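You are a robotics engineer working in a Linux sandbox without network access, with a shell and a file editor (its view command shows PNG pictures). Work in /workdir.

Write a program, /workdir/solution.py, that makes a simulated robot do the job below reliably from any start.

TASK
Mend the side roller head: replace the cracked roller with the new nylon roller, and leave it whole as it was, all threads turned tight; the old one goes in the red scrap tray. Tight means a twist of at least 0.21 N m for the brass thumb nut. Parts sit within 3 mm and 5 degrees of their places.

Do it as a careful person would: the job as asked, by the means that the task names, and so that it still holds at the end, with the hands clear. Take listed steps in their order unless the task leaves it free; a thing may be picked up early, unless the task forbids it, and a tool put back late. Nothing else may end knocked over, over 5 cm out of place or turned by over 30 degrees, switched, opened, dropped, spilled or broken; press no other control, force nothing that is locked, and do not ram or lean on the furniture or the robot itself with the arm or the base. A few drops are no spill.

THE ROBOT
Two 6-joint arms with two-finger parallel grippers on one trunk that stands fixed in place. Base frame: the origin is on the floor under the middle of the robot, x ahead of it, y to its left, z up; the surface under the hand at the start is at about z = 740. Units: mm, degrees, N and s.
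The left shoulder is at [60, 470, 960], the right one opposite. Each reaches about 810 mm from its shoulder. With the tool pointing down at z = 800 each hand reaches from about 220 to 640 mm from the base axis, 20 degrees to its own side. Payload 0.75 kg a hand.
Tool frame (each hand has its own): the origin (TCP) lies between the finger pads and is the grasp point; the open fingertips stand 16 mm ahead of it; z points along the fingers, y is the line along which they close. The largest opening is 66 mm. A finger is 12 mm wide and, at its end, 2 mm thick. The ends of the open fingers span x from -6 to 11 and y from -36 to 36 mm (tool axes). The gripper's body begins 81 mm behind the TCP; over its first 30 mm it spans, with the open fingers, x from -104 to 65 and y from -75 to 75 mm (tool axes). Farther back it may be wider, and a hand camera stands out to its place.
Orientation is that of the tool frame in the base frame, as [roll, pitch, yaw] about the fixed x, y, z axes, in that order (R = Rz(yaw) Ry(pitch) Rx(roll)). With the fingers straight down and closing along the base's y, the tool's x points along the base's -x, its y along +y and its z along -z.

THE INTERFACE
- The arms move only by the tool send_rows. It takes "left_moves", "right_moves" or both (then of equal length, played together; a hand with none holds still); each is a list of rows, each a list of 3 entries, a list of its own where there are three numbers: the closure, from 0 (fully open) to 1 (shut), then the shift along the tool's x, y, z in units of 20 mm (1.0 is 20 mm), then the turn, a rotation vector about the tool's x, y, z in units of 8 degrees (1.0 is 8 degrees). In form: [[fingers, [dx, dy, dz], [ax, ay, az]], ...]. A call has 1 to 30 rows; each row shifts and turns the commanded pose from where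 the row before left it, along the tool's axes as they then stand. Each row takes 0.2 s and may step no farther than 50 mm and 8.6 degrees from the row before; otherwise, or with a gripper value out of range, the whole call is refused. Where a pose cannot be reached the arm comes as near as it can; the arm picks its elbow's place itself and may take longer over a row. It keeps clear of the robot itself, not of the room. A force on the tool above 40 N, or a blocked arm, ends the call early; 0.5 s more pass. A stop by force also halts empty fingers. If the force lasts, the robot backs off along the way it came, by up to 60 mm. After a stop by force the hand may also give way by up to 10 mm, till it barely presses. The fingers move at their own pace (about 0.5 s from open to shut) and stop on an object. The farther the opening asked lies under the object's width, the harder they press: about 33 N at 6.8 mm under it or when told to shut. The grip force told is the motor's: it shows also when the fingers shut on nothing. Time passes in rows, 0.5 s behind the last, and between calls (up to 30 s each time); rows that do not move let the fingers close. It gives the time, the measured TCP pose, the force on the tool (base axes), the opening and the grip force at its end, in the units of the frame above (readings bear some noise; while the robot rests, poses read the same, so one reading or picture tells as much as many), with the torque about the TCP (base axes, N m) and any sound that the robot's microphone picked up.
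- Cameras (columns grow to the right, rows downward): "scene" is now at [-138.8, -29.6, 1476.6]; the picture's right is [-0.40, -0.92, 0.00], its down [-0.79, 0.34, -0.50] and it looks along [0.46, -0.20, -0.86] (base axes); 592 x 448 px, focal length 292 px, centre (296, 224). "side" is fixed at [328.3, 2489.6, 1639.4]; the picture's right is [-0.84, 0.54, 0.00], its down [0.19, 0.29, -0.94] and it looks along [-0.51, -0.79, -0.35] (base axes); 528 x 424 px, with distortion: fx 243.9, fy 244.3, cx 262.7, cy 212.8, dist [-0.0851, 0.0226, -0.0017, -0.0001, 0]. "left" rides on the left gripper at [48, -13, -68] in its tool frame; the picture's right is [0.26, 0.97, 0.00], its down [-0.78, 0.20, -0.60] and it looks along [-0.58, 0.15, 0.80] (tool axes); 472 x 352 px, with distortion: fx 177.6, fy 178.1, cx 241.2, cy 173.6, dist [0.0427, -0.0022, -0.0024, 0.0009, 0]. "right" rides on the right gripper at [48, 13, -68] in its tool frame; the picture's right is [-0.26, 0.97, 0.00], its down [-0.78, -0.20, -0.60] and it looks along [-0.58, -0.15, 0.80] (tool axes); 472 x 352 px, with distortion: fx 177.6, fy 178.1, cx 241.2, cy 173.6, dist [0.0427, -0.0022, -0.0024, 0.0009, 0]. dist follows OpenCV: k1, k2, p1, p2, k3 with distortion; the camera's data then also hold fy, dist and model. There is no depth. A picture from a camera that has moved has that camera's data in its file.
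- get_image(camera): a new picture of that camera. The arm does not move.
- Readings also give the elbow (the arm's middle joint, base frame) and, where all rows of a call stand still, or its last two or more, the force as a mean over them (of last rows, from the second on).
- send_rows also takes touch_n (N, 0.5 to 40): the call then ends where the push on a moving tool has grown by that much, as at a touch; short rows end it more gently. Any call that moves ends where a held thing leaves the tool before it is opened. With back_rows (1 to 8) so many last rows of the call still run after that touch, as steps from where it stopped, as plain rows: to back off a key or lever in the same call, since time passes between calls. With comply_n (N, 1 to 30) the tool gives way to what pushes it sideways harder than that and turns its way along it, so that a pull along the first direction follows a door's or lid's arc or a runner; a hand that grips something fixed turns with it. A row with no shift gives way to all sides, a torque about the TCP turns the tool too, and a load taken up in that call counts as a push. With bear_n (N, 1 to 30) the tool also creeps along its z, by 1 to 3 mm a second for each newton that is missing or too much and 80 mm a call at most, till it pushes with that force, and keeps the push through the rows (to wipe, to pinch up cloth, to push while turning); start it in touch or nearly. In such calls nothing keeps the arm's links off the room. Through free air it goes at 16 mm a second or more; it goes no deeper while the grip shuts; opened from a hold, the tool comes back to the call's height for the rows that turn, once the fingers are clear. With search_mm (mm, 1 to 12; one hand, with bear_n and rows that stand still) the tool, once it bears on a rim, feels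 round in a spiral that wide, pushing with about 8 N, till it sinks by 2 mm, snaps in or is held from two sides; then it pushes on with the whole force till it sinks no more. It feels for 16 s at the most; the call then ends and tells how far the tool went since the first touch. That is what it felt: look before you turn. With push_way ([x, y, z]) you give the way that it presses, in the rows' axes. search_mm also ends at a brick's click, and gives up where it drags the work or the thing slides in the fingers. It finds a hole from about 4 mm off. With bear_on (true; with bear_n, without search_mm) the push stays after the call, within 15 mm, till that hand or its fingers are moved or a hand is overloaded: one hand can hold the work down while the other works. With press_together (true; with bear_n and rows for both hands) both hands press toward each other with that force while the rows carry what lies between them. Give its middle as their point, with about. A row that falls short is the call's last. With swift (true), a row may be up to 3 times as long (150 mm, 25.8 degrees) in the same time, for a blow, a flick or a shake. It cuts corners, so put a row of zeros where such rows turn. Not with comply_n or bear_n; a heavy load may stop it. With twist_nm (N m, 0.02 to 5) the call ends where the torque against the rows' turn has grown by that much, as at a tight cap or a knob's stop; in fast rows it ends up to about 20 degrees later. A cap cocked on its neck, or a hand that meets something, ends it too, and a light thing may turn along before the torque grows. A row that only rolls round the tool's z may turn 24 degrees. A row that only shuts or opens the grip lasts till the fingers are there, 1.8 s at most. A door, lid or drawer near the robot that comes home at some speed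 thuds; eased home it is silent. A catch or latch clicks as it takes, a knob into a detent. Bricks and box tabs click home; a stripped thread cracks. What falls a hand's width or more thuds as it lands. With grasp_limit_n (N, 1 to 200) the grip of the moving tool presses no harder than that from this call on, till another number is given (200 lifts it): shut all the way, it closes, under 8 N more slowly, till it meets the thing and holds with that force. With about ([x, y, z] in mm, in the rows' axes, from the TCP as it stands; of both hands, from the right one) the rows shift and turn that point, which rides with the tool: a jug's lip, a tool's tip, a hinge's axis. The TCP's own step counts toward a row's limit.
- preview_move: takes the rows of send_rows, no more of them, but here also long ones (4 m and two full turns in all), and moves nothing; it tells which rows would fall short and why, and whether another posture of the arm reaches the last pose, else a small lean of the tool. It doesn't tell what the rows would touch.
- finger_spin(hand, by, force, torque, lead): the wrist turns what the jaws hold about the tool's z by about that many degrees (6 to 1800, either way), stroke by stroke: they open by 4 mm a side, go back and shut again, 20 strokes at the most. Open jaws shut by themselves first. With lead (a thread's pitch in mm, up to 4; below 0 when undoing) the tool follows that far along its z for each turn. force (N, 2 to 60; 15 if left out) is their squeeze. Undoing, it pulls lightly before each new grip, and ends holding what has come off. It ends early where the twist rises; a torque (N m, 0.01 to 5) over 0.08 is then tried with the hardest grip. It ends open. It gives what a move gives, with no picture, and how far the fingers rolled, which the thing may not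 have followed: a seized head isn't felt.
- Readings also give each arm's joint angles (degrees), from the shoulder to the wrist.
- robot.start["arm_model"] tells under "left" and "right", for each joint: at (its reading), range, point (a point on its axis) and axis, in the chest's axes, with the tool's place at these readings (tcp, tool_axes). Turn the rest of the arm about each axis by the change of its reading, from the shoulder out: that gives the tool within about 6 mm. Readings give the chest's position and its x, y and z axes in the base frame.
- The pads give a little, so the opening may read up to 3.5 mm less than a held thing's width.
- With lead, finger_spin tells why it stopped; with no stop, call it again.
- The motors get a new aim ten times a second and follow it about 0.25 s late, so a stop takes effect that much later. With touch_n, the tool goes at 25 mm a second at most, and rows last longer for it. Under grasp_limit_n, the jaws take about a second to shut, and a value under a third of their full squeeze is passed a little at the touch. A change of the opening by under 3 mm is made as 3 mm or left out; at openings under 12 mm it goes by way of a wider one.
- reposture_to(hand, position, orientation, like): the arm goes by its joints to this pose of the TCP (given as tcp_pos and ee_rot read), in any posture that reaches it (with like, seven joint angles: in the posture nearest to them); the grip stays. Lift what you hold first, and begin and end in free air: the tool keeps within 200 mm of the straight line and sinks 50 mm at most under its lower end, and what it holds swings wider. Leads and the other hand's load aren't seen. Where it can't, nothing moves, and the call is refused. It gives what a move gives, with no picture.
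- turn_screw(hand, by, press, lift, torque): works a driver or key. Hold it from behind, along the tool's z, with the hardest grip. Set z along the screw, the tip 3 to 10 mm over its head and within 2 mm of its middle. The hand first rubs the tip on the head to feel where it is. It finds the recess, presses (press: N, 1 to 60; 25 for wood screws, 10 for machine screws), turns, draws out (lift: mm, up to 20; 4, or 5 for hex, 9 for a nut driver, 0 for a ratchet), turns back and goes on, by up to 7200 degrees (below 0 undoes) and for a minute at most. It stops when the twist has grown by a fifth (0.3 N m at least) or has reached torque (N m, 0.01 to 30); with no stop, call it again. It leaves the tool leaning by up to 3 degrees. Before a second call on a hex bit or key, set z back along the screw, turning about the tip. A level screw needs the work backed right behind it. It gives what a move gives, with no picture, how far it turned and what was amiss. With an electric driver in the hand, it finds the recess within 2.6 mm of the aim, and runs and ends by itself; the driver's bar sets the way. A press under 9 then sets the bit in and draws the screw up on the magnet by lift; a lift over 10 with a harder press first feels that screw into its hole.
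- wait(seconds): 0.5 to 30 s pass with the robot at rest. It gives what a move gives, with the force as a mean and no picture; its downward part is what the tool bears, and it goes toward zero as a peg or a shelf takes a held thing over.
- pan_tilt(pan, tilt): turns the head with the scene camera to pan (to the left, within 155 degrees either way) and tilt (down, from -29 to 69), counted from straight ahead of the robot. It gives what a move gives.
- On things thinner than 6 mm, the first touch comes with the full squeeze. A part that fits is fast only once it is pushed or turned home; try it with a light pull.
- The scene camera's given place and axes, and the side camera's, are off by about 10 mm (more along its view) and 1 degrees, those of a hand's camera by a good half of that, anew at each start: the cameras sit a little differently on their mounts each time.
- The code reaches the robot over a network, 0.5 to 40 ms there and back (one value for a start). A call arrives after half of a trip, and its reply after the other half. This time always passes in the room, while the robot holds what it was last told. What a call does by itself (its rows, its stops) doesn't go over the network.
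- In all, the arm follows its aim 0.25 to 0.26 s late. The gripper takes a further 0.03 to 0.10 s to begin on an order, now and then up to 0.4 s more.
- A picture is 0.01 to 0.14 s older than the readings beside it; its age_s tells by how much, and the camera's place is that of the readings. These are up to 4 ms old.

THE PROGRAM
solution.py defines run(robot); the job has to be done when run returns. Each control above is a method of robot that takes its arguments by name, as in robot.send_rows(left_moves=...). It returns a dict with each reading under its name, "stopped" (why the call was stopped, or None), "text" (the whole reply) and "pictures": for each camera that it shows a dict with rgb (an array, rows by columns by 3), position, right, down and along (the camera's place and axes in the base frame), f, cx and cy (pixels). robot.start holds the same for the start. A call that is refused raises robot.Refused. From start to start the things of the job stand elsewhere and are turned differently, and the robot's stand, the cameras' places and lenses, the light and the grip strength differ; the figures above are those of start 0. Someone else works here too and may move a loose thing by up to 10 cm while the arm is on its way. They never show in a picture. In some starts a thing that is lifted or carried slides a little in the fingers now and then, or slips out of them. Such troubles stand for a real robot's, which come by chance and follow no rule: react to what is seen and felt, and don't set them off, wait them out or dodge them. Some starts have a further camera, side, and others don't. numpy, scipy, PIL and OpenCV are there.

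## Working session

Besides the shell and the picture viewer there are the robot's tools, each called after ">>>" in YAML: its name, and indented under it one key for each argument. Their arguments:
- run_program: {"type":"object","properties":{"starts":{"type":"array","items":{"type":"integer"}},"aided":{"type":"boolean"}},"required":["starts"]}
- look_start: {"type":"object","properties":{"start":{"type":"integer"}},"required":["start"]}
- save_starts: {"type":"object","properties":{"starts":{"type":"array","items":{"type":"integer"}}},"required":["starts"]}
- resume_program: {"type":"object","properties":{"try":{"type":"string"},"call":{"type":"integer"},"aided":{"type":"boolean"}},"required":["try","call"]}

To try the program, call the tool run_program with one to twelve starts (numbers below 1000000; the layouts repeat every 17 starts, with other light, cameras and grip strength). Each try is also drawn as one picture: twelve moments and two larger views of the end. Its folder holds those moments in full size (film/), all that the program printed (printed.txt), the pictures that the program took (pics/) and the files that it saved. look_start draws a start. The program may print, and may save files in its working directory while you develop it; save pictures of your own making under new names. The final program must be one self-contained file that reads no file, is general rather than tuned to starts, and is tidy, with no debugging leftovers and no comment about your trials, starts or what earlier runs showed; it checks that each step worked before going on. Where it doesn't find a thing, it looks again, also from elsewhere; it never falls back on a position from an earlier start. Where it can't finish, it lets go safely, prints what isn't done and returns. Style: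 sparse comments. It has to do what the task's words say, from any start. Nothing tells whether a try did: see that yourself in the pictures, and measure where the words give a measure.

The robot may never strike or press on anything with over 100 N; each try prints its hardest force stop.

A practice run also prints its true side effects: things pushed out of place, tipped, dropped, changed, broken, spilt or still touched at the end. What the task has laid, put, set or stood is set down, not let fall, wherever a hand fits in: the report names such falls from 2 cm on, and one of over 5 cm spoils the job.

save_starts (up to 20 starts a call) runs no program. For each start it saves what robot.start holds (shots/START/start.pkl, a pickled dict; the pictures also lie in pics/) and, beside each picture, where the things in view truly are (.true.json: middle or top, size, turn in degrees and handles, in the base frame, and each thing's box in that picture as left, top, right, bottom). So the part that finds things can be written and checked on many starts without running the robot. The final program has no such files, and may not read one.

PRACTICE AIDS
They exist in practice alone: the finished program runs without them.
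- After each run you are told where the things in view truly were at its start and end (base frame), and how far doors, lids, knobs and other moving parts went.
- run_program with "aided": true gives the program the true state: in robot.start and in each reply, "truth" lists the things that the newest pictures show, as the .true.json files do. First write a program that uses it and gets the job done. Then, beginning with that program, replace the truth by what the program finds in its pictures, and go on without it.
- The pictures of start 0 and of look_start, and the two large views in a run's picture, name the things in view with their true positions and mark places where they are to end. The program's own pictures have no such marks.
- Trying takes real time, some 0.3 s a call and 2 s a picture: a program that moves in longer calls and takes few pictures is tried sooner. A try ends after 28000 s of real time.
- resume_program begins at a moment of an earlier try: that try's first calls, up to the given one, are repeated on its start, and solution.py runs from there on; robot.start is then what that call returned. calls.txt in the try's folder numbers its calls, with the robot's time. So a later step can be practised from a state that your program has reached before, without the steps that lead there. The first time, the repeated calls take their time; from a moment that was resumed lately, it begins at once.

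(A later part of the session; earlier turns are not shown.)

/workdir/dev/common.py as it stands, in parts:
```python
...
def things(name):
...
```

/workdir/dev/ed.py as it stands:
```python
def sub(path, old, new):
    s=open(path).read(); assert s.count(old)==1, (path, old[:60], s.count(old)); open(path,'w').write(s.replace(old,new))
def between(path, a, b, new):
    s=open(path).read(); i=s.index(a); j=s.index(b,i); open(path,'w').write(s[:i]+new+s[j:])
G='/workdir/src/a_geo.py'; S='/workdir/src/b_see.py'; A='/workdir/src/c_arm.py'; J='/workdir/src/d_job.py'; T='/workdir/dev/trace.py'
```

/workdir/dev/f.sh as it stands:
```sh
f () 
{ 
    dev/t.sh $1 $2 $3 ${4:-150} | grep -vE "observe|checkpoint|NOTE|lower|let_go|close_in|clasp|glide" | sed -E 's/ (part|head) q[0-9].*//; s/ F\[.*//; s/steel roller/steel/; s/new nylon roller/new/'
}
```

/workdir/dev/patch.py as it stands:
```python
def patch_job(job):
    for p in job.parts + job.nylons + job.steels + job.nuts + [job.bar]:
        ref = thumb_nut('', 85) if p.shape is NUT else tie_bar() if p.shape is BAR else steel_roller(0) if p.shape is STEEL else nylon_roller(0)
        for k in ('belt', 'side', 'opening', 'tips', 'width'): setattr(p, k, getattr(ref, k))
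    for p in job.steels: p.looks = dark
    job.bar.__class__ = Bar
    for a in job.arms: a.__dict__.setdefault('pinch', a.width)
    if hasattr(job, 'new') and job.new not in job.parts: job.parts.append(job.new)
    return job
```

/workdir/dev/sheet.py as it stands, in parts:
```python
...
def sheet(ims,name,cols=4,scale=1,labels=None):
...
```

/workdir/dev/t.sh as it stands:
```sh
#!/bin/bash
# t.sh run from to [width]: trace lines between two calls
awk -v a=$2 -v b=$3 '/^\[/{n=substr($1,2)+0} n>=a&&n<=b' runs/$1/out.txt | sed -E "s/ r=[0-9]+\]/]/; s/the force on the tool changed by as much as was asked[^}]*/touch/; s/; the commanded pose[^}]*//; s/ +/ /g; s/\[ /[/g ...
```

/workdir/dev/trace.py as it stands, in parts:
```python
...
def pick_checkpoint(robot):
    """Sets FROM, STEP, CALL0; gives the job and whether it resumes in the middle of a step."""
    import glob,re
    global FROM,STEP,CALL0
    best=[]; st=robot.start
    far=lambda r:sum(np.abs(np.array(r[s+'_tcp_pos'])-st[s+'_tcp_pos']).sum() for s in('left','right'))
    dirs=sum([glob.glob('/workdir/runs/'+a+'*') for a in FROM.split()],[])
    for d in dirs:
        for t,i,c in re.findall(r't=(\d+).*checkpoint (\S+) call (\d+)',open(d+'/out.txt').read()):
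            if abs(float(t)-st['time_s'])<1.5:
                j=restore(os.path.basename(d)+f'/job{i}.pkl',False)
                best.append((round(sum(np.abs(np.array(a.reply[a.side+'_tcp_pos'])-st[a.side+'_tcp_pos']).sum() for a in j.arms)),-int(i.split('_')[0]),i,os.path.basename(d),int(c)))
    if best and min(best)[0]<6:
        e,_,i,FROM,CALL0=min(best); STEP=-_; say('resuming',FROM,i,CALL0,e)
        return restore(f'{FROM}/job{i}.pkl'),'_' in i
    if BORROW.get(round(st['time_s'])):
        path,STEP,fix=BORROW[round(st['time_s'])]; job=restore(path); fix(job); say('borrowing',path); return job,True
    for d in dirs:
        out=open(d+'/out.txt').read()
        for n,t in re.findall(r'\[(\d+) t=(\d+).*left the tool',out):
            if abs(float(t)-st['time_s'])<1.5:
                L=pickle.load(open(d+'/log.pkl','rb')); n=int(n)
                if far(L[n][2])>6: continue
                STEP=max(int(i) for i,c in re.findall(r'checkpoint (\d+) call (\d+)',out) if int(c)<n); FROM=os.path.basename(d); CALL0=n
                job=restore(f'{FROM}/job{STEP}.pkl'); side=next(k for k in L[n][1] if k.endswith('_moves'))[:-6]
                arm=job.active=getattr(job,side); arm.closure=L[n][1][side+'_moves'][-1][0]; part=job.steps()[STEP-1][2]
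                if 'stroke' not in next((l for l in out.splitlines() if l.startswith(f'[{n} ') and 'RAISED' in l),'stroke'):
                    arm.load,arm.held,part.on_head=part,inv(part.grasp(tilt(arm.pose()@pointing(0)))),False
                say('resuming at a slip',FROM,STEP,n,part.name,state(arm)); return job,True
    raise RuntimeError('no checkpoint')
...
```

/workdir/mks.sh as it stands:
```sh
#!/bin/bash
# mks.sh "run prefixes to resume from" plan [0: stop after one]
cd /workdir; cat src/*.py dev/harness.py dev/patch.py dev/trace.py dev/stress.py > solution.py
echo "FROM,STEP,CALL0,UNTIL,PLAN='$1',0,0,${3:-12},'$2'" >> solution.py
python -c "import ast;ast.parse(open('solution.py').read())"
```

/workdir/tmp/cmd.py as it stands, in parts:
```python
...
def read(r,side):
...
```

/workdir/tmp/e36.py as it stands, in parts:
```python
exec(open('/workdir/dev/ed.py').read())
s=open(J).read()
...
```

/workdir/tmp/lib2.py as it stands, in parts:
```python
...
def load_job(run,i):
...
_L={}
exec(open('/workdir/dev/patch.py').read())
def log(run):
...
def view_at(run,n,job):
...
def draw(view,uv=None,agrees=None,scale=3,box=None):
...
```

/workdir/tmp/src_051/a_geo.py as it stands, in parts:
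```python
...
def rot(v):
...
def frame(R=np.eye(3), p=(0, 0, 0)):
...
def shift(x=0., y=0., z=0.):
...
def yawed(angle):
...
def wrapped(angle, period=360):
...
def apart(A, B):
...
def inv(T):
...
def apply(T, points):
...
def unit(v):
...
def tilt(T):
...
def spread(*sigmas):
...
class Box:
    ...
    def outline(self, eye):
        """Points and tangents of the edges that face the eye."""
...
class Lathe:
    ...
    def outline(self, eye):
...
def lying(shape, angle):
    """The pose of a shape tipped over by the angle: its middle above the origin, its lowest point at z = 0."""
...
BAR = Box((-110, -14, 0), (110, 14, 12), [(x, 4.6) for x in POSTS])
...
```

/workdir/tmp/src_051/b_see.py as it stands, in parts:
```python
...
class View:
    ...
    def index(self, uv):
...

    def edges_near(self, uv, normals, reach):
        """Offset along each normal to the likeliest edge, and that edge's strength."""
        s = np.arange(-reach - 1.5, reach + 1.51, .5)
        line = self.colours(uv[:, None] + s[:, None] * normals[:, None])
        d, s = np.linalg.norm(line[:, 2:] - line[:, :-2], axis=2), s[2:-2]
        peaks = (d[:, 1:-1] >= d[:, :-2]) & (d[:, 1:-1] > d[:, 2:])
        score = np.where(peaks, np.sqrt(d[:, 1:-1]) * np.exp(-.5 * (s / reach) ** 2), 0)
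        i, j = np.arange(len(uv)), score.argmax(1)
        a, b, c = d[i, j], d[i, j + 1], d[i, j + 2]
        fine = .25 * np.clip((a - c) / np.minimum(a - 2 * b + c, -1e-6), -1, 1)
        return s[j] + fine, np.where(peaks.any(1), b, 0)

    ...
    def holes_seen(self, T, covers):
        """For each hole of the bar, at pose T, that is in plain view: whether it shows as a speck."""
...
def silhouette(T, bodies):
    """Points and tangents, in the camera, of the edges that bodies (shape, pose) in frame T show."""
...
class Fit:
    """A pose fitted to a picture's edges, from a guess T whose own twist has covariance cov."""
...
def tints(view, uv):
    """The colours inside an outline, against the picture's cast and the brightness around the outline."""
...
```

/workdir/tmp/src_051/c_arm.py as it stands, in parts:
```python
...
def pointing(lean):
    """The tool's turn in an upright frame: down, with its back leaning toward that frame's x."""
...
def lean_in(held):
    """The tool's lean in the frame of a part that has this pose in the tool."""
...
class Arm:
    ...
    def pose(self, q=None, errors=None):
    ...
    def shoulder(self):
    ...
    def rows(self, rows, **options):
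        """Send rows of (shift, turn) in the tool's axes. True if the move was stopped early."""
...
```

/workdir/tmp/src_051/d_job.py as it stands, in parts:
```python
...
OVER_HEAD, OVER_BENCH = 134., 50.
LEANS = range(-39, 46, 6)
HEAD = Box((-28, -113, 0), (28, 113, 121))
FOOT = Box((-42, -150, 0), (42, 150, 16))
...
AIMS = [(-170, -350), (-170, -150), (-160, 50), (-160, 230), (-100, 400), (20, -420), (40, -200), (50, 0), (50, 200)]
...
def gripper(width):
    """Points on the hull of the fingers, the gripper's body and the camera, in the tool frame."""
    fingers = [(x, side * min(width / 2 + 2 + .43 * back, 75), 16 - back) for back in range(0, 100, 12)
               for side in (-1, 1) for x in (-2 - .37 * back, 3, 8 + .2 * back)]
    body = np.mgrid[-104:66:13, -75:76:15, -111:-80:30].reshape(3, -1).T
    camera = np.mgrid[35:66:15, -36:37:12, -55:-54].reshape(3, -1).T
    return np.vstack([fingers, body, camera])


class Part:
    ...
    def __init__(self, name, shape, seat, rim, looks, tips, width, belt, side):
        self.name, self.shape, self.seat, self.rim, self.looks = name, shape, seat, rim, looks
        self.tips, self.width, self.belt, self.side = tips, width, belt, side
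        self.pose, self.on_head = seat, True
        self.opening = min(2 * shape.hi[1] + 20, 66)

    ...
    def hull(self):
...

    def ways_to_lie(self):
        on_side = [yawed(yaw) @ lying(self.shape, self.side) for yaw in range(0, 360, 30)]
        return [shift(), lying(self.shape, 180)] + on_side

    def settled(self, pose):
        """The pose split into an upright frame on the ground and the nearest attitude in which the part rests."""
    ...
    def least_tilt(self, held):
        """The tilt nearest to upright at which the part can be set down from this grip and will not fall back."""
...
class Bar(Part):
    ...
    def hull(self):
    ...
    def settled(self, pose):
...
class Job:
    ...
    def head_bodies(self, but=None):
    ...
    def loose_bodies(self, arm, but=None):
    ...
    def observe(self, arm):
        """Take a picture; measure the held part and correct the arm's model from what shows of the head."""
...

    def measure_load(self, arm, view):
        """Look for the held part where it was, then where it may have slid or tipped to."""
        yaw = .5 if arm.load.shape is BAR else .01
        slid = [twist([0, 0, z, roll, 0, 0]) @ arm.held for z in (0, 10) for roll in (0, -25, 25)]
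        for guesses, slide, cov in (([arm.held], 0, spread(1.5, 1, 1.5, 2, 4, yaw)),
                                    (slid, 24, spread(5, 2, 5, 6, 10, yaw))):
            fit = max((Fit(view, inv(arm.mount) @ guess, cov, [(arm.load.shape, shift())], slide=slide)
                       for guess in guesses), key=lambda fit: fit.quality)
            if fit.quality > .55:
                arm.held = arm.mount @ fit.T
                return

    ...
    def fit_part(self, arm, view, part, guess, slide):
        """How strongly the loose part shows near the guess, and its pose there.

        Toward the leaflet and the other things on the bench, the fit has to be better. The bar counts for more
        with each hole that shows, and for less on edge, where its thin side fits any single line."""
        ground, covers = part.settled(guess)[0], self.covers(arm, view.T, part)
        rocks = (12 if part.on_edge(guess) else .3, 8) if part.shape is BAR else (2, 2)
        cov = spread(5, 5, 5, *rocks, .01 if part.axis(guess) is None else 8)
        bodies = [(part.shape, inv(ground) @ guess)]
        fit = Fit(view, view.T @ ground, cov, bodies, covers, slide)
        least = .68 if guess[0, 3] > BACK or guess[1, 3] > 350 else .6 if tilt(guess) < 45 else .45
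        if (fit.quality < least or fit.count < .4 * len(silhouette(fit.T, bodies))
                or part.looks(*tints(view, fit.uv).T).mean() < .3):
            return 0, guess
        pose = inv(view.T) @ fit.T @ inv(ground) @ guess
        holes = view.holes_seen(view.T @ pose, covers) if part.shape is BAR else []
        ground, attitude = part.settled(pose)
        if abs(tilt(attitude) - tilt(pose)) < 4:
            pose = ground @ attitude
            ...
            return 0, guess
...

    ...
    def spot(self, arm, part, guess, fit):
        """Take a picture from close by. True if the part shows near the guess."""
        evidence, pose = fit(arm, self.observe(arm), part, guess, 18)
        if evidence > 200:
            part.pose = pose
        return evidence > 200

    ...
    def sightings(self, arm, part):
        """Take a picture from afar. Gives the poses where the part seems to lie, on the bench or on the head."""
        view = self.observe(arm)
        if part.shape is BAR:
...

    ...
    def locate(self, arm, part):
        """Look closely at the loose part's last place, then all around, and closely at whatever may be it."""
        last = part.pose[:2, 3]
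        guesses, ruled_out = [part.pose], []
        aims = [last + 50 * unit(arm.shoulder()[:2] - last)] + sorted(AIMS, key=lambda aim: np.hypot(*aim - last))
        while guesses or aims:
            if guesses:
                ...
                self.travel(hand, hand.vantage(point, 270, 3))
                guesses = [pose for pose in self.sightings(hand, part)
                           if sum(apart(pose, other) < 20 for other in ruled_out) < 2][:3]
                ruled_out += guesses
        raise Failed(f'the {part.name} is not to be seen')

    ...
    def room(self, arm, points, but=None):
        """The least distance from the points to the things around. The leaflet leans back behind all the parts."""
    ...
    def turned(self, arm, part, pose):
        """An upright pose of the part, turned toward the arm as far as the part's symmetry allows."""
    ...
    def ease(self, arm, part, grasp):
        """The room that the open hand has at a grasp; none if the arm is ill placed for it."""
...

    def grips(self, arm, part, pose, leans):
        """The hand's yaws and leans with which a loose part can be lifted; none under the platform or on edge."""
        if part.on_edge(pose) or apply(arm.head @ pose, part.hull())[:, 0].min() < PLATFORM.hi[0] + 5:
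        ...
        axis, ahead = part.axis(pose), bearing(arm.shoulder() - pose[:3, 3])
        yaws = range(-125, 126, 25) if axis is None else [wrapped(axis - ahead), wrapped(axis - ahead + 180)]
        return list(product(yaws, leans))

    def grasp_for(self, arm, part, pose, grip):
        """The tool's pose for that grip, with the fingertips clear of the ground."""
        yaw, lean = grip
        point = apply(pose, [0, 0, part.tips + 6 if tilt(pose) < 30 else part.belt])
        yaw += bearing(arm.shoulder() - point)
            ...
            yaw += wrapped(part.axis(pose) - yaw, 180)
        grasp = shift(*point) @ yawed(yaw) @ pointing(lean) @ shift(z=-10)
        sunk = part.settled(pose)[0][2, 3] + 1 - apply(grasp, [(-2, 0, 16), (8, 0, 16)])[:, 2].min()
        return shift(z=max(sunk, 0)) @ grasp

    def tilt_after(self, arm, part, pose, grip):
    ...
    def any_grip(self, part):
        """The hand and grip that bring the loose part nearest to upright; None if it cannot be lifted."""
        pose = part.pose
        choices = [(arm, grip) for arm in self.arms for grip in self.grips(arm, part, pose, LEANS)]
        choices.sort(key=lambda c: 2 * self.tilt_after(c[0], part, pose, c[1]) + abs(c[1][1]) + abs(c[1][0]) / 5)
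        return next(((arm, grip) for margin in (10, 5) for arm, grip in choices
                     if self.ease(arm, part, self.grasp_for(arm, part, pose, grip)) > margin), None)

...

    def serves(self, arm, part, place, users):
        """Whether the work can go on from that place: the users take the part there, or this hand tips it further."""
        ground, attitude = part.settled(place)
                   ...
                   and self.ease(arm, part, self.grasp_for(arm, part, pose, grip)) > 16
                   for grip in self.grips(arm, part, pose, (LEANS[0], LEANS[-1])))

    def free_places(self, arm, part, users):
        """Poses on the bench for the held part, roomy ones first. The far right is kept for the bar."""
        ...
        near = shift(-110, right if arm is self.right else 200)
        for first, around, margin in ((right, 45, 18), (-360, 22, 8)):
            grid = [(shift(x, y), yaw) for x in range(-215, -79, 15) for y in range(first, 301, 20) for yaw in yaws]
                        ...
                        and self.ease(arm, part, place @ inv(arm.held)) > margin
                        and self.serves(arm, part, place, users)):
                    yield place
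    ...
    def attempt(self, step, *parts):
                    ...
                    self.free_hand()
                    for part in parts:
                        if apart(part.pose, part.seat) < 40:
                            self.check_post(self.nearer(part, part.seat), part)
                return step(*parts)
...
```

```bash
cd /workdir && cat > tmp/e60.py <<'EOF'
exec(open('/workdir/dev/ed.py').read())
# 1: blank out edges of known things
sub(S,'''    def edges_near(self, uv, normals, reach):''','''    def hide_edges(self, uv):
        mask = np.zeros(self.hidden.shape, np.uint8)
        mask[self.index(uv)] = 1
        self.hidden |= cv2.dilate(mask, np.ones((5, 5), np.uint8)) > 0

    def edges_near(self, uv, normals, reach):''')
sub(J,'''    def measure_load(self, arm, view):''','''    def look_for(self, arm, part):
        """Take a picture and blank out the edges that belong to the other things."""
        view = self.observe(arm)
        view.hide_edges(outline(view, view.T, self.head_bodies(part) + self.loose_bodies(arm, part))[1])
        return view

    def measure_load(self, arm, view):''')
sub(J,'''        evidence, pose = fit(arm, self.observe(arm), part, guess, 18)
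        if evidence > 200:
            part.pose = pose
''','''        evidence, pose = fit(arm, self.look_for(arm, part), part, guess, 18)
        if evidence > 200:
            part.pose = pose
        else:
            part.misses.append(guess)
''')
sub(J,'''on the bench or on the head."""
        view = self.observe(arm)''','''on the bench or on the head."""
        view = self.look_for(arm, part)''')
# 2, 3
sub(J,'''        self.pose, self.on_head = seat, True
''','''        self.pose, self.on_head, self.misses = seat, True, []
''')
sub(J,'''    def ways_to_lie(self):''','''    def worth_a_look(self, poses):
        """The first few poses, but for those where the part has been looked for in vain twice."""
        return [pose for pose in poses if sum(apart(pose, miss) < 20 for miss in self.misses) < 2][:3]

    def ways_to_lie(self):''')
sub(J,'''        last = part.pose[:2, 3]
        guesses, ruled_out = [part.pose], []
        aims = [last + 50 * unit(arm.shoulder()[:2] - last)] + sorted(AIMS, key=lambda aim: np.hypot(*aim - last))
''','''        last, guesses = part.pose[:2, 3], part.worth_a_look([part.pose])
        aims = sorted(AIMS, key=lambda aim: np.hypot(*aim - last + (100, 0)))
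        aims.insert(0, last + 50 * unit(arm.shoulder()[:2] - last))
''')
sub(J,'''                guesses = [pose for pose in self.sightings(hand, part)
                           if sum(apart(pose, other) < 20 for other in ruled_out) < 2][:3]
                ruled_out += guesses
''','''                guesses = part.worth_a_look(self.sightings(hand, part))
''')
sub(J,'''                    for part in parts:
                        if apart(part.pose, part.seat) < 40:''','''                    for part in parts:
                        part.misses = []
                        if apart(part.pose, part.seat) < 40:''')
# 4
sub(J,'''    def serves(self, arm, part, place, users):
        """Whether the work can go on from that place: the users take the part there, or this hand tips it further."""''',
'''    def serves(self, part, place, users):
        """Whether the work can go on from that place: the users take the part there, or a hand tips it further."""''')
sub(J,'''                   for grip in self.grips(arm, part, pose, (LEANS[0], LEANS[-1])))''','''                   for arm in self.arms for grip in self.grips(arm, part, pose, (LEANS[0], LEANS[-1])))''')
sub(J,'''        for first, around, margin in ((right, 45, 18), (-360, 22, 8)):''','''        for first, around, margin, anywhere in ((right, 45, 18, False), (-360, 22, 8, False), (-360, 22, 8, True)):''')
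sub(J,'''                        and self.serves(arm, part, place, users)):''','''                        and (anywhere or self.serves(part, place, users))):''')
# 5
sub(J,'''    """Points on the hull of the fingers, the gripper's body and the camera, in the tool frame."""
''','''    """Points on the hull of the fingers, between them, on the gripper's body and the camera, in the tool frame."""
''')
sub(J,'''    body = np.mgrid''','''    gape = [(3, y, 16) for y in np.linspace(-width / 2, width / 2, 9)]
    body = np.mgrid''')
sub(J,'''np.vstack([fingers, body, camera])''','''np.vstack([fingers, gape, body, camera])''')
# 6
sub(J,'''    def grips(self, arm, part, pose, leans):
        """The hand's yaws and leans with which a loose part can be lifted; none under the platform or on edge."""''',
'''    def grips(self, arm, part, pose, leans, rolls=(0,)):
        """The hand's yaws, leans and rolls that can lift a loose part; none under the platform or on edge."""''')
sub(J,'''        yaws = range(-125, 126, 25) if axis is None else [wrapped(axis - ahead), wrapped(axis - ahead + 180)]
        return list(product(yaws, leans))
''','''        if axis is None:
            return list(product(range(-125, 126, 25), leans, [0]))
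        return list(product([wrapped(axis - ahead), wrapped(axis - ahead + 180)], leans, rolls))
''')
sub(J,'''        yaw, lean = grip
''','''        yaw, lean, roll = grip
''')
sub(J,'''        grasp = shift(*point) @ yawed(yaw) @ pointing(lean) @ shift(z=-10)
        sunk = part.settled(pose)[0][2, 3] + 1 - apply(grasp, [(-2, 0, 16), (8, 0, 16)])[:, 2].min()
        return shift(z=max(sunk, 0)) @ grasp
''','''        grasp = shift(*point) @ yawed(yaw) @ frame(rot([roll, 0, 0])) @ pointing(lean) @ shift(z=-10)
        tips = apply(grasp, list(product((-2, 8), (-part.opening / 2, part.opening / 2), [16])))
        return shift(z=max(part.settled(pose)[0][2, 3] + 1 - tips[:, 2].min(), 0)) @ grasp
''')
sub(J,'''self.grips(arm, part, pose, LEANS)]
        choices.sort(key=lambda c: 2 * self.tilt_after(c[0], part, pose, c[1]) + abs(c[1][1]) + abs(c[1][0]) / 5)
''','''self.grips(arm, part, pose, LEANS, ROLLS)]
        choices.sort(key=lambda c: 2 * self.tilt_after(c[0], part, pose, c[1]) + np.abs(c[1]) @ (.2, 1, 4))
''')
sub(J,'''LEANS = range(-39, 46, 6)
''','''LEANS, ROLLS = range(-39, 46, 6), range(-12, 13, 6)
''')
sub('/workdir/dev/patch.py','''    for p in job.steels''','''        p.__dict__.setdefault('misses', [])
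    for p in job.steels''')
sub('/workdir/dev/patch.py','''job.nuts + [job.bar]:''','''job.nuts + [job.bar] + ([job.new] if hasattr(job, 'new') else []):''')
EOF
python tmp/e60.py && cat > tmp/t60.py <<'EOF'
exec(open('/workdir/tmp/lib2.py').read())
ims=[]
def test(run,ck,n,pk,guess,fitname):
    job=load_job(run,ck); part=getattr(job,pk); part.on_head=False; job.right.load=None
    out=[]
    for hide in (0,1):
        job=load_job(run,ck); part=getattr(job,pk); part.on_head=False; job.right.load=None
        arm,_=view_at(run,n,job)
        view=job.look_for(arm,part) if hide else job.observe(arm)
        g=guess if guess is not None else part.pose
        e,p=getattr(job,fitname)(arm,view,part,g,18)
        out.append(f'anch {view.anchored} ev {e:.0f} {p[:3,3].round()} tilt {tilt(p):.0f}')
    print(run,n,*out,sep=' | ')
    im=view.rgb.copy(); im[view.hidden]//=2; ims.append(im)
test('051_start49','23_525',539,'steel',shift(-11.8,-83.5,129.1)@frame(rot([0,180,0])),'fit_any_way')
test('051_start49','23_562',562,'steel',None,'fit_any_way')
test('051_start49','23_562',572,'steel',None,'fit_any_way')
test('051_start51','25_575',581,'steel',shift(-71.1,-24.1,0),'fit_any_way')
test('051_start51','25_575',588,'steel',shift(-90.8,-14.5,0),'fit_any_way')
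test('051_start49','21_281',244,'bar',None,'fit_part')
test('051_start51','21_297',260,'bar',None,'fit_part')
cv2.imwrite('tmp/sheet.png',np.vstack([np.hstack(ims[:3]),np.hstack(ims[3:6])])[...,::-1])
for run,ck in (('051_start49','21_281'),('051_start51','21_297')):
    job=load_job(run,ck); t=time.time(); r=job.any_grip(job.bar); print(r and (r[0].side,r[1],job.ease(r[0],job.bar,job.grasp_for(r[0],job.bar,job.bar.pose,r[1]))),time.time()-t)
for run,i in (('051_start56','28_573'),('051_start51','20_179')):
    job=load_job(run,i); arm=job.right; part=arm.load; t=time.time(); p=next(job.free_places(arm,part,[arm])); print(p[:3,3],job.serves(part,p,[arm]),time.time()-t)
EOF
python tmp/t60.py
```

```text
051_start49 | 539 | anch True ev 1724 [-15. -93. 118.] tilt 180 | anch True ev 0 [-12. -84. 129.] tilt 180
051_start49 | 562 | anch True ev 458 [26. 18. 18.] tilt 77 | anch True ev 0 [26. 19. 18.] tilt 77
051_start49 | 572 | anch True ev 600 [26. 19. 18.] tilt 77 | anch True ev 0 [26. 19. 18.] tilt 77
051_start51 | 581 | anch True ev 0 [-71. -24.   0.] tilt 0 | anch True ev 0 [-71. -24.   0.] tilt 0
051_start51 | 588 | anch True ev 3743 [-91. -12.  25.] tilt 77 | anch True ev 0 [-91. -14.   0.] tilt 0
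051_start49 | 244 | anch True ev 0 [-82. -53.   0.] tilt 0 | anch True ev 0 [-82. -53.   0.] tilt 0
051_start51 | 260 | anch False ev 0 [-83. -74.   0.] tilt 0 | anch False ev 0 [-83. -74.   0.] tilt 0
('right', (np.float64(43.37592678181008), -3, 12), np.float64(12.931278982616305)) 0.12346839904785156
('right', (np.float64(32.345946957567776), 9, 6), np.float64(10.292465244740205)) 0.07333564758300781
[-162.86 -127.98   24.27] False 5.13813042640686
[-177.38 -128.32   25.35] False 4.351900339126587
```

```bash
cd /workdir && cat > tmp/t61.py <<'EOF'
exec(open('/workdir/tmp/lib2.py').read())
for run,i in (('051_start56','28_573'),('051_start51','20_179')):
    job=load_job(run,i); arm=job.right; part=arm.load
    print(run,lean_in(arm.held),part.least_tilt(arm.held),[(p.name,p.pose[:2,3].round()) for p in job.parts if not p.on_head], arm.head[:3,3])
    attitude=lying(part.shape,part.least_tilt(arm.held)); rows=[]
    for x in range(-215,-79,30):
        for y in range(-360,301,40):
            for yaw in range(-100,101,25):
                place=job.turned(arm,part,shift(x,y)@yawed(90))@yawed(yaw)@attitude
                if job.room(arm,apply(place,part.hull()),part)>22 and job.ease(arm,part,place@inv(arm.held))>8:
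                    g,a=part.settled(place); pose=g@a
                    opts=[(round(job.ease(h,part,job.grasp_for(h,part,pose,gr))),h.side,np.round(gr),round(job.tilt_after(h,part,pose,gr)),round(job.room(h,apply(job.grasp_for(h,part,pose,gr),gripper(66)),part))) for h in job.arms for gr in job.grips(h,part,pose,LEANS) if job.tilt_after(h,part,pose,gr)<tilt(pose)-45]
                    rows.append((max(opts,key=lambda o:o[0]) if opts else None,x,y,yaw,round(tilt(pose))))
    rows.sort(key=lambda r:-(r[0][0] if r[0] else -1))
    for r in rows[:8]: print(r)
    print(len(rows))
EOF
python tmp/t61.py; cat > tmp/t62.py <<'EOF'
exec(open('/workdir/tmp/lib2.py').read())
ims=[]
for run,ck,n in (('051_start49','21_281',244),('051_start51','21_297',260),('051_start51','21_297',272)):
    job=load_job(run,ck); part=job.bar; arm,_=view_at(run,n,job); view=job.look_for(arm,part); guess=part.pose
    ground,covers=part.settled(guess)[0],job.covers(arm,view.T,part)
    bodies=[(BAR,inv(ground)@guess)]
    fit=Fit(view,view.T@ground,spread(5,5,5,.3,8,8),bodies,covers,18)
    print(fit.quality,fit.count,len(silhouette(fit.T,bodies)),fit.x,getattr(fit,'evidence',0), view.holes_seen(fit.T@inv(ground)@guess,covers), part.looks(*tints(view,fit.uv).T).mean())
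    ims.append(draw(view,fit.uv,fit.agrees,1))
cv2.imwrite('tmp/sheet.png',np.hstack(ims)[...,::-1])
EOF
python tmp/t62.py
```

```text
051_start56 -131.86940950047588 92.86940950047588 [('steel roller', array([-133.,  -78.])), ('tie bar', array([-112., -302.])), ('right thumb nut', array([-156.,  -62.])), ('left thumb nut', array([-111., -121.])), ('new nylon roller', array([-131.,  118.]))] [ 467.51 -178.18  742.66]
((45, 'right', array([-156.,  -15.,    0.]), 17, 45), -125, 40, 25, 77)
((31, 'right', array([49., 15.,  0.]), 23, 31), -125, 40, 50, 77)
((30, 'right', array([24., 15.,  0.]), 23, 30), -155, 40, 25, 77)
((6, 'right', array([132.,  -9.,   0.]), 23, 6), -215, -40, -50, 77)
((6, 'right', array([83., -9.,  0.]), 23, 6), -185, -160, -100, 77)
((6, 'right', array([108.,  -9.,   0.]), 23, 6), -185, -120, -75, 77)
((6, 'right', array([82., -9.,  0.]), 23, 6), -185, 160, -100, 77)
((5, 'right', array([83., -9.,  0.]), 23, 5), -185, -120, -100, 77)
71
051_start51 -134.2196522324936 95.21965223249359 [('steel roller', array([-102.,  -23.])), ('tie bar', array([-111., -300.])), ('right thumb nut', array([-124., -120.])), ('left thumb nut', array([-108.,  199.])), ('new nylon roller', array([-108.,   77.]))] [448.62 -16.02 740.21]
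((4, 'right', array([107.,  -9.,   0.]), 23, 4), -185, -160, -75, 77)
((3, 'left', array([-149.,   -9.,    0.]), 23, 3), -185, -80, -100, 77)
((1, 'right', array([-156.,   -9.,    0.]), 23, 1), -185, -160, 25, 77)
((0, 'left', array([56., 15.,  0.]), 23, 0), -215, -360, -50, 77)
((0, 'left', array([81., 15.,  0.]), 23, 0), -215, -360, -25, 77)
((0, 'left', array([106.,  15.,   0.]), 23, 0), -215, -360, 0, 77)
((0, 'left', array([40., 15.,  0.]), 23, 0), -215, -320, -75, 77)
((0, 'left', array([64., 15.,  0.]), 23, 0), -215, -320, -50, 77)
49
0.9651162790697675 86 224 [ 0.44 -0.02  1.35 -0.    0.7  -0.06] 4525.5996 [ True] 1.0
1.0 82 224 [-0.24  0.8   0.14 -0.   -0.16 -0.07] 4474.554 [ True] 1.0
1.0 81 224 [-0.15  0.96  0.16  0.   -0.24 -0.05] 4392.408 [ True] 1.0
```

View /workdir/tmp/sheet.png

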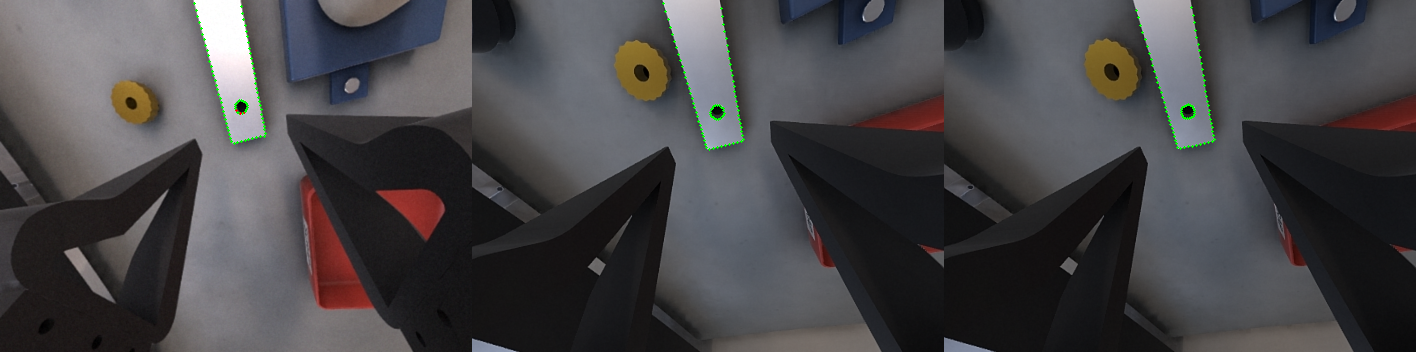

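```bash
cd /workdir && cat > tmp/e61.py <<'EOF'
exec(open('/workdir/dev/ed.py').read())
sub(J,'''self.grips(arm, part, pose, (LEANS[0], LEANS[-1])))''','''self.grips(arm, part, pose, LEANS))''')
sub(J,'''        if (fit.quality < least or fit.count < .4 * len(silhouette(fit.T, bodies))
''','''        if (fit.quality < least or fit.count < (.25 if part.shape is BAR else .4) * len(silhouette(fit.T, bodies))
''')
EOF
python tmp/e61.py; python tmp/t60.py; awk 'length>120' src/*.py; ./mks.sh "051" "sbnsbsbnsb" 0
```

```text
051_start49 | 539 | anch True ev 1724 [-15. -93. 118.] tilt 180 | anch True ev 0 [-12. -84. 129.] tilt 180
051_start49 | 562 | anch True ev 458 [26. 18. 18.] tilt 77 | anch True ev 0 [26. 19. 18.] tilt 77
051_start49 | 572 | anch True ev 600 [26. 19. 18.] tilt 77 | anch True ev 0 [26. 19. 18.] tilt 77
051_start51 | 581 | anch True ev 0 [-71. -24.   0.] tilt 0 | anch True ev 0 [-71. -24.   0.] tilt 0
051_start51 | 588 | anch True ev 3743 [-91. -12.  25.] tilt 77 | anch True ev 0 [-91. -14.   0.] tilt 0
051_start49 | 244 | anch True ev 9051 [-82. -53.   2.] tilt 0 | anch True ev 9051 [-82. -53.   2.] tilt 0
051_start51 | 260 | anch False ev 8949 [-84. -75.   0.] tilt 0 | anch False ev 8949 [-84. -75.   0.] tilt 0
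('right', (np.float64(43.37592678181008), -3, 12), np.float64(12.931278982616305)) 0.12199831008911133
('right', (np.float64(32.345946957567776), 9, 6), np.float64(10.292465244740205)) 0.07701420783996582
[-121.56   53.55   24.27] True 5.455715179443359
[-177.38 -128.32   25.35] False 8.356801271438599
```

>>> resume_program:
  try: "051_start49"
  call: 220
  aided: true

```text
start 49: the program ran to its end; ended at 490 s after 37 calls; force stops 0; side effects: none; picture: runs/052_start49/film.png
truly, at the start (base frame, mm): nylon roller middle [450.0, 15.0, 784.0], turned -90.0 degrees; steel roller middle [450.0, 15.0, 818.0], turned -90.0 degrees; nylon roller middle [466.0, 149.0, 760.0], turned 89.0 degrees; steel roller middle [450.0, -70.0, 818.0], turned -90.0 degrees; nylon roller middle [450.0, -155.0, 784.0], turned -90.0 degrees; steel roller middle [450.0, -155.0, 818.0], turned -90.0 degrees; tie bar middle [450.0, -70.0, 839.0], turned -90.0 degrees; brass thumb nut middle [450.0, 15.0, 853.0], turned -90.0 degrees; brass thumb nut middle [450.0, -155.0, 853.0], turned -90.0 degrees; cracked roller middle [450.0, -70.0, 784.0], turned -90.0 degrees; former scrap top [465.0, -345.0, 744.0], turned -90.0 degrees; red scrap tray middle [465.0, -345.0, 755.0], turned -90.0 degrees; hose spigot middle [433.0, 336.0, 765.0], turned -90.0 degrees
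truly, at the end (base frame, mm):
```

>>> resume_program:
  try: "051_start51"
  call: 157
  aided: true

```text
start 51: the program ran to its end; ended at 303 s after 0 calls; force stops 0; side effects: none; picture: runs/053_start51/film.png
truly, at the start (base frame, mm): nylon roller middle [450.0, 65.0, 784.0], turned -90.0 degrees; steel roller middle [450.0, 65.0, 818.0], turned -90.0 degrees; nylon roller middle [344.0, 52.0, 760.0], turned 110.0 degrees; steel roller middle [450.0, -20.0, 818.0], turned -90.0 degrees; nylon roller middle [450.0, -105.0, 784.0], turned -90.0 degrees; steel roller middle [450.0, -105.0, 818.0], turned -90.0 degrees; tie bar middle [450.0, -20.0, 839.0], turned -90.0 degrees; brass thumb nut middle [450.0, 65.0, 853.0], turned -90.0 degrees; brass thumb nut middle [450.0, -105.0, 853.0], turned -90.0 degrees; cracked roller middle [450.0, -20.0, 784.0], turned -90.0 degrees; former scrap top [465.0, -295.0, 744.0], turned -90.0 degrees; red scrap tray middle [465.0, -295.0, 755.0], turned -90.0 degrees
truly, at the end (base frame, mm): 

  File "solution.py", line 1932, in stress
    job,broken=pick_checkpoint(robot) if FROM and robot.start['time_s']>0 else (Job(robot),False)
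               ~~~~~~~~~~~~~~~^^^^^^^
  File "solution.py", line 1895, in pick_checkpoint
    raise RuntimeError('no checkpoint')
RuntimeError: no checkpoint
```

>>> resume_program:
  try: "051_start51"
  call: 236
  aided: true

```text
start 51: the program ran to its end; ended at 476 s after 0 calls; force stops 0; side effects: none; picture: runs/054_start51/film.png
truly, at the start (base frame, mm): nylon roller middle [450.0, 65.0, 784.0], turned -90.0 degrees; steel roller middle [450.0, 65.0, 818.0], turned -90.0 degrees; nylon roller middle [344.0, 52.0, 760.0], turned 110.0 degrees; steel roller middle [450.0, -20.0, 818.0], turned -90.0 degrees; nylon roller middle [450.0, -105.0, 784.0], turned -90.0 degrees; steel roller middle [450.0, -105.0, 818.0], turned -90.0 degrees; tie bar middle [450.0, -20.0, 839.0], turned -90.0 degrees; brass thumb nut middle [450.0, 65.0, 853.0], turned -90.0 degrees; brass thumb nut middle [450.0, -105.0, 853.0], turned -90.0 degrees; cracked roller middle [450.0, -20.0, 784.0], turned -90.0 degrees; former scrap top [465.0, -295.0, 744.0], turned -90.0 degrees; red scrap tray middle [465.0, -295.0, 755.0], turned -90.0 degrees
truly, at the end (base frame, mm): nylon roller middle [450.0, 65.0, 784.0], turned -90.0 degrees; steel roller middle [450.0, 65.0, 818.0], turned -90.0 degrees; nylon roller middle [293.0, 118.0, 760.0], turned 109.0 degrees; steel roller middle [202.0, -220.0, 761.0], turned -38.0 degrees; nylon roller middle [450.0, -105.0, 784.0], turned -90.0 degrees; steel roller middle [450.0, -105.0, 818.0], turned -90.0 degrees; tie bar middle [377.0, -44.0, 754.0], turned -85.0 degrees; brass thumb nut middle [343.0, 179.0, 748.0], turned 140.0 degrees; cracked roller middle [450.0, -20.0, 784.0], turned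 -89.0 degrees; hose spigot middle [433.0, 386.0, 765.0], turned -90.0 degrees; drain plug middle [443.0, 458.0, 765.0], turned -90.0 degrees; red scrap tray middle [465.0, -295.0, 755.0], turned -90.0 degrees; black thumb nut middle [510.0, 386.0, 756.0], turned 90.0 degrees; roller leaflet middle [774.0, -105.0, 873.0], turned -80.0 degrees; black thumb nut middle [510.0, 458.0, 756.0], turned 90.0 degrees; vent cap middle [573.0, 386.0, 757.0], turned 90.0 degrees

  File "solution.py", line 1932, in stress
    job,broken=pick_checkpoint(robot) if FROM and robot.start['time_s']>0 else (Job(robot),False)
               ~~~~~~~~~~~~~~~^^^^^^^
  File "solution.py", line 1895, in pick_checkpoint
    raise RuntimeError('no checkpoint')
RuntimeError: no checkpoint
```

```bash
cd /workdir && . dev/f.sh; f 052_start49 0 60 170; grep -n "checkpoint 2[01]" runs/051_start51/out.txt | head; sed -i "s/if abs(float(t)-st\['time_s'\])<1.5:\n                j=restore/XX/" dev/trace.py; python - <<'EOF'
s=open('/workdir/dev/trace.py').read()
s=s.replace("""if abs(float(t)-st['time_s'])<1.5:
                j=restore""","""if abs(float(t)-st['time_s'])<6:
                j=restore""").replace("min(best)[0]<6","min(best)[0]<15")
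open('/workdir/dev/trace.py','w').write(s)
EOF
./mks.sh "051" "sbnsbsbnsb" 0
```

```text
[0 t=435] resuming 051_start49 21_220 220 3
[0 t=435] FAILED TRY: resumed
[4 t=438] free_hand -> None
[6 t=442] spot R tie bar [-21.9 -61.4 0.] fit_any_way -> False [-21.9 -61.4 0.] tilt0 TRUE [-106. -103. 6.]t180
[8 t=443] sightings R tie bar -> ([-101.9 -106.7 2.4] [-103.9 -110. 31.7]) tilt0 tilt14 TRUE [-106. -103. 6.]t180
[10 t=447] spot R tie bar [-101.9 -106.7 2.4] fit_any_way -> True [-102.6 -106. 0.7] tilt0 TRUE [-106. -103. 5.]t180
[10 t=447] any_grip tie bar -> None 
[10 t=447] any_hold tie bar -> (R (-30 -88.14 -3)) 
[13 t=453] spot R tie bar [-102.6 -106. 0.7] fit_part -> True [-102.3 -105.7 0.6] tilt0 TRUE [-106. -103. 5.]t180
[19 t=463] shove tie bar -> None
[21 t=466] spot R tie bar [-82.5 -53.5 0.6] fit_any_way -> True [-82.7 -53.7 0.6] tilt0 TRUE [-88. -51. 5.]t180
[21 t=466] any_grip tie bar -> (R (43.11 -3 12)) 
[24 t=471] spot R tie bar [-82.7 -53.7 0.6] fit_part -> True [-82.6 -53.9 0.6] tilt0 TRUE [-88. -51. 5.]t180
[29 t=476] pick_up R tie bar (43.11 -3 12) -> True tcp[-84.9 -56.7 48.5] w28.5 load[-84.9 -54.2 23.4] tilt[-0.1 1.7] yaw-88.52
[35 t=487] set_down R [-110. -300. 0.] -> True tcp[-114.3 -303.5 67.1] w47.9
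[37 t=490] spot R tie bar [-110.5 -300.7 -2.2] fit_any_way -> True [-111.1 -302.4 0.9] tilt0 TRUE [-113. -298. 6.]t179
[37 t=490] make_handy R tie bar -> (70.79 0 0) tcp[-109.9 -300.2 146.7] w47.9
[37 t=490] RESULT ok tie bar 37
[37 t=490] ALL DONE
88:[146 t=287 r=248] ===== checkpoint 20 call 146
100:[157 t=302 r=261] ===== checkpoint 20_157 call 157
121:[179 t=346 r=317] ===== checkpoint 20_179 call 179
162:[225 t=451 r=430] ===== checkpoint 21 call 225
174:[236 t=474 r=454] ===== checkpoint 21_236 call 236
246:[297 t=630 r=594] ===== checkpoint 21_297 call 297
314:[349 t=775 r=715] ===== checkpoint 21_349 call 349
382:[401 t=921 r=841] ===== checkpoint 21_401 call 401
450:[453 t=1063 r=964] ===== checkpoint 21_453 call 453
518:[505 t=1206 r=1083] ===== checkpoint 21_505 call 505
```

>>> resume_program:
  try: "051_start51"
  call: 157
  aided: true

```text
start 51: the program ran to its end; ended at 408 s after 62 calls; force stops 0; side effects: none; picture: runs/055_start51/film.png
truly, at the start (base frame, mm): nylon roller middle [450.0, 65.0, 784.0], turned -90.0 degrees; steel roller middle [450.0, 65.0, 818.0], turned -90.0 degrees; nylon roller middle [344.0, 52.0, 760.0], turned 110.0 degrees; steel roller middle [450.0, -20.0, 818.0], turned -90.0 degrees; nylon roller middle [450.0, -105.0, 784.0], turned -90.0 degrees; steel roller middle [450.0, -105.0, 818.0], turned -90.0 degrees; tie bar middle [450.0, -20.0, 839.0], turned -90.0 degrees; brass thumb nut middle [450.0, 65.0, 853.0], turned -90.0 degrees; brass thumb nut middle [450.0, -105.0, 853.0], turned -90.0 degrees; cracked roller middle [450.0, -20.0, 784.0], turned -90.0 degrees; former scrap top [465.0, -295.0, 744.0], turned -90.0 degrees; red scrap tray middle [465.0, -295.0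, 755.0], turned -90.0 degrees
truly, at the end (base frame, mm): nylon roller middle [450.0, 65.0, 784.0], turned -90.0 degrees; steel roller middle [450.0, 65.0, 818.0], turned -90.0 degrees; nylon roller middle [293.0, 118.0, 760.0], turned 109.0 degrees; steel roller middle [268.0, -157.0, 754.0], turned -19.0 degrees; nylon roller middle [450.0, -105.0, 784.0], turned -90.0 degrees; steel roller middle [450.0, -105.0, 818.0], turned -90.0 degrees; tie bar middle [341.0, -319.0, 746.0], turned -90.0 degrees; brass thumb nut middle [343.0, 179.0, 748.0], turned 140.0 degrees; brass thumb nut middle [329.0, -139.0, 748.0], turned -159.0 degrees; cracked roller middle [450.0, -20.0, 784.0], turned -89.0 degrees; former scrap top [465.0, -295.0, 744.0], turned -90.0 degrees; red scrap tray middle [465.0, -295.0, 755.0], turned -90.0 degrees; hose spigot middle [433.0, 386.0, 765.0], turned -90.0 degrees; drain plug middle [443.0, 458.0, 765.0], turned -90.0 degrees; black thumb nut middle [510.0, 386.0, 756.0], turned 90.0 degrees; black thumb nut middle [510.0, 458.0, 756.0], turned 90.0 degrees
```

>>> resume_program:
  try: "051_start51"
  call: 236
  aided: true

```text
start 51: the program ran to its end; ended at 476 s after 0 calls; force stops 0; side effects: none; picture: runs/056_start51/film.png
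truly, at the start (base frame, mm): nylon roller middle [450.0, 65.0, 784.0], turned -90.0 degrees; steel roller middle [450.0, 65.0, 818.0], turned -90.0 degrees; nylon roller middle [344.0, 52.0, 760.0], turned 110.0 degrees; steel roller middle [450.0, -20.0, 818.0], turned -90.0 degrees; nylon roller middle [450.0, -105.0, 784.0], turned -90.0 degrees; steel roller middle [450.0, -105.0, 818.0], turned -90.0 degrees; tie bar middle [450.0, -20.0, 839.0], turned -90.0 degrees; brass thumb nut middle [450.0, 65.0, 853.0], turned -90.0 degrees; brass thumb nut middle [450.0, -105.0, 853.0], turned -90.0 degrees; cracked roller middle [450.0, -20.0, 784.0], turned -90.0 degrees; former scrap top [465.0, -295.0, 744.0], turned -90.0 degrees; red scrap tray middle [465.0, -295.0, 755.0], turned -90.0 degrees
truly, at the end (base frame, mm): nylon roller middle [450.0, 65.0, 784.0], turned -90.0 degrees; steel roller middle [450.0, 65.0, 818.0], turned -90.0 degrees; nylon roller middle [293.0, 118.0, 760.0], turned 109.0 degrees; nylon roller middle [450.0, -105.0, 784.0], turned -90.0 degrees; steel roller middle [450.0, -105.0, 818.0], turned -90.0 degrees; tie bar middle [377.0, -44.0, 754.0], turned -85.0 degrees; brass thumb nut middle [343.0, 179.0, 748.0], turned 140.0 degrees; cracked roller middle [450.0, -20.0, 784.0], turned -89.0 degrees; former scrap top [465.0, -295.0, 744.0], turned -90.0 degrees; hose spigot middle [433.0, 386.0, 765.0], turned -90.0 degrees; drain plug middle [443.0, 458.0, 765.0], turned -90.0 degrees; red scrap tray middle [465.0, -295.0, 755.0], turned -90.0 degrees; black thumb nut middle [510.0, 386.0, 756.0], turned 90.0 degrees; roller leaflet middle [774.0, -105.0, 873.0], turned -80.0 degrees; black thumb nut middle [510.0, 458.0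, 756.0], turned 90.0 degrees; vent cap middle [573.0, 386.0, 757.0], turned 90.0 degrees

  File "solution.py", line 1932, in stress
    job,broken=pick_checkpoint(robot) if FROM and robot.start['time_s']>0 else (Job(robot),False)
               ~~~~~~~~~~~~~~~^^^^^^^
  File "solution.py", line 1895, in pick_checkpoint
    raise RuntimeError('no checkpoint')
RuntimeError: no checkpoint
```

>>> resume_program:
  try: "051_start49"
  call: 525
  aided: true

```text
start 49: the program ran to its end; ended at 1154 s after 0 calls; force stops 0; side effects: none; picture: runs/057_start49/film.png
truly, at the start (base frame, mm): nylon roller middle [450.0, 15.0, 784.0], turned -90.0 degrees; steel roller middle [450.0, 15.0, 818.0], turned -90.0 degrees; nylon roller middle [466.0, 149.0, 760.0], turned 89.0 degrees; steel roller middle [450.0, -70.0, 818.0], turned -90.0 degrees; nylon roller middle [450.0, -155.0, 784.0], turned -90.0 degrees; steel roller middle [450.0, -155.0, 818.0], turned -90.0 degrees; tie bar middle [450.0, -70.0, 839.0], turned -90.0 degrees; brass thumb nut middle [450.0, 15.0, 853.0], turned -90.0 degrees; brass thumb nut middle [450.0, -155.0, 853.0], turned -90.0 degrees; cracked roller middle [450.0, -70.0, 784.0], turned -90.0 degrees; former scrap top [465.0, -345.0, 744.0], turned -90.0 degrees; red scrap tray middle [465.0, -345.0, 755.0], turned -90.0 degrees; hose spigot middle [433.0, 336.0, 765.0], turned -90.0 degrees
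truly, at the end (base frame, mm): nylon roller middle [450.0, 15.0, 784.0], turned -90.0 degrees; steel roller middle [450.0, 15.0, 818.0], turned -90.0 degrees; nylon roller middle [319.0, 22.0, 760.0], turned 70.0 degrees; steel roller middle [265.0, -155.0, 754.0], turned 14.0 degrees; nylon roller middle [450.0, -155.0, 784.0], turned -90.0 degrees; steel roller middle [450.0, -155.0, 818.0], turned -91.0 degrees; tie bar middle [298.0, -179.0, 746.0], turned -102.0 degrees; cracked roller middle [450.0, -70.0, 784.0], turned -98.0 degrees; former scrap top [468.0, -345.0, 744.0], turned -92.0 degrees; hose spigot middle [433.0, 336.0, 765.0], turned -90.0 degrees; drain plug middle [443.0, 408.0, 765.0], turned -90.0 degrees; red scrap tray middle [468.0, -345.0, 755.0], turned -92.0 degrees; roller leaflet middle [785.0, -166.0, 873.0], turned -97.0 degrees; black thumb nut middle [510.0, 336.0, 756.0], turned 90.0 degrees; float ball middle [573.0, 408.0, 769.0], turned 90.0 degrees; vent cap middle [573.0, 336.0, 757.0], turned 90.0 degrees

  File "solution.py", line 1932, in stress
    job,broken=pick_checkpoint(robot) if FROM and robot.start['time_s']>0 else (Job(robot),False)
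               ~~~~~~~~~~~~~~~^^^^^^^
  File "solution.py", line 1895, in pick_checkpoint
    raise RuntimeError('no checkpoint')
RuntimeError: no checkpoint
```

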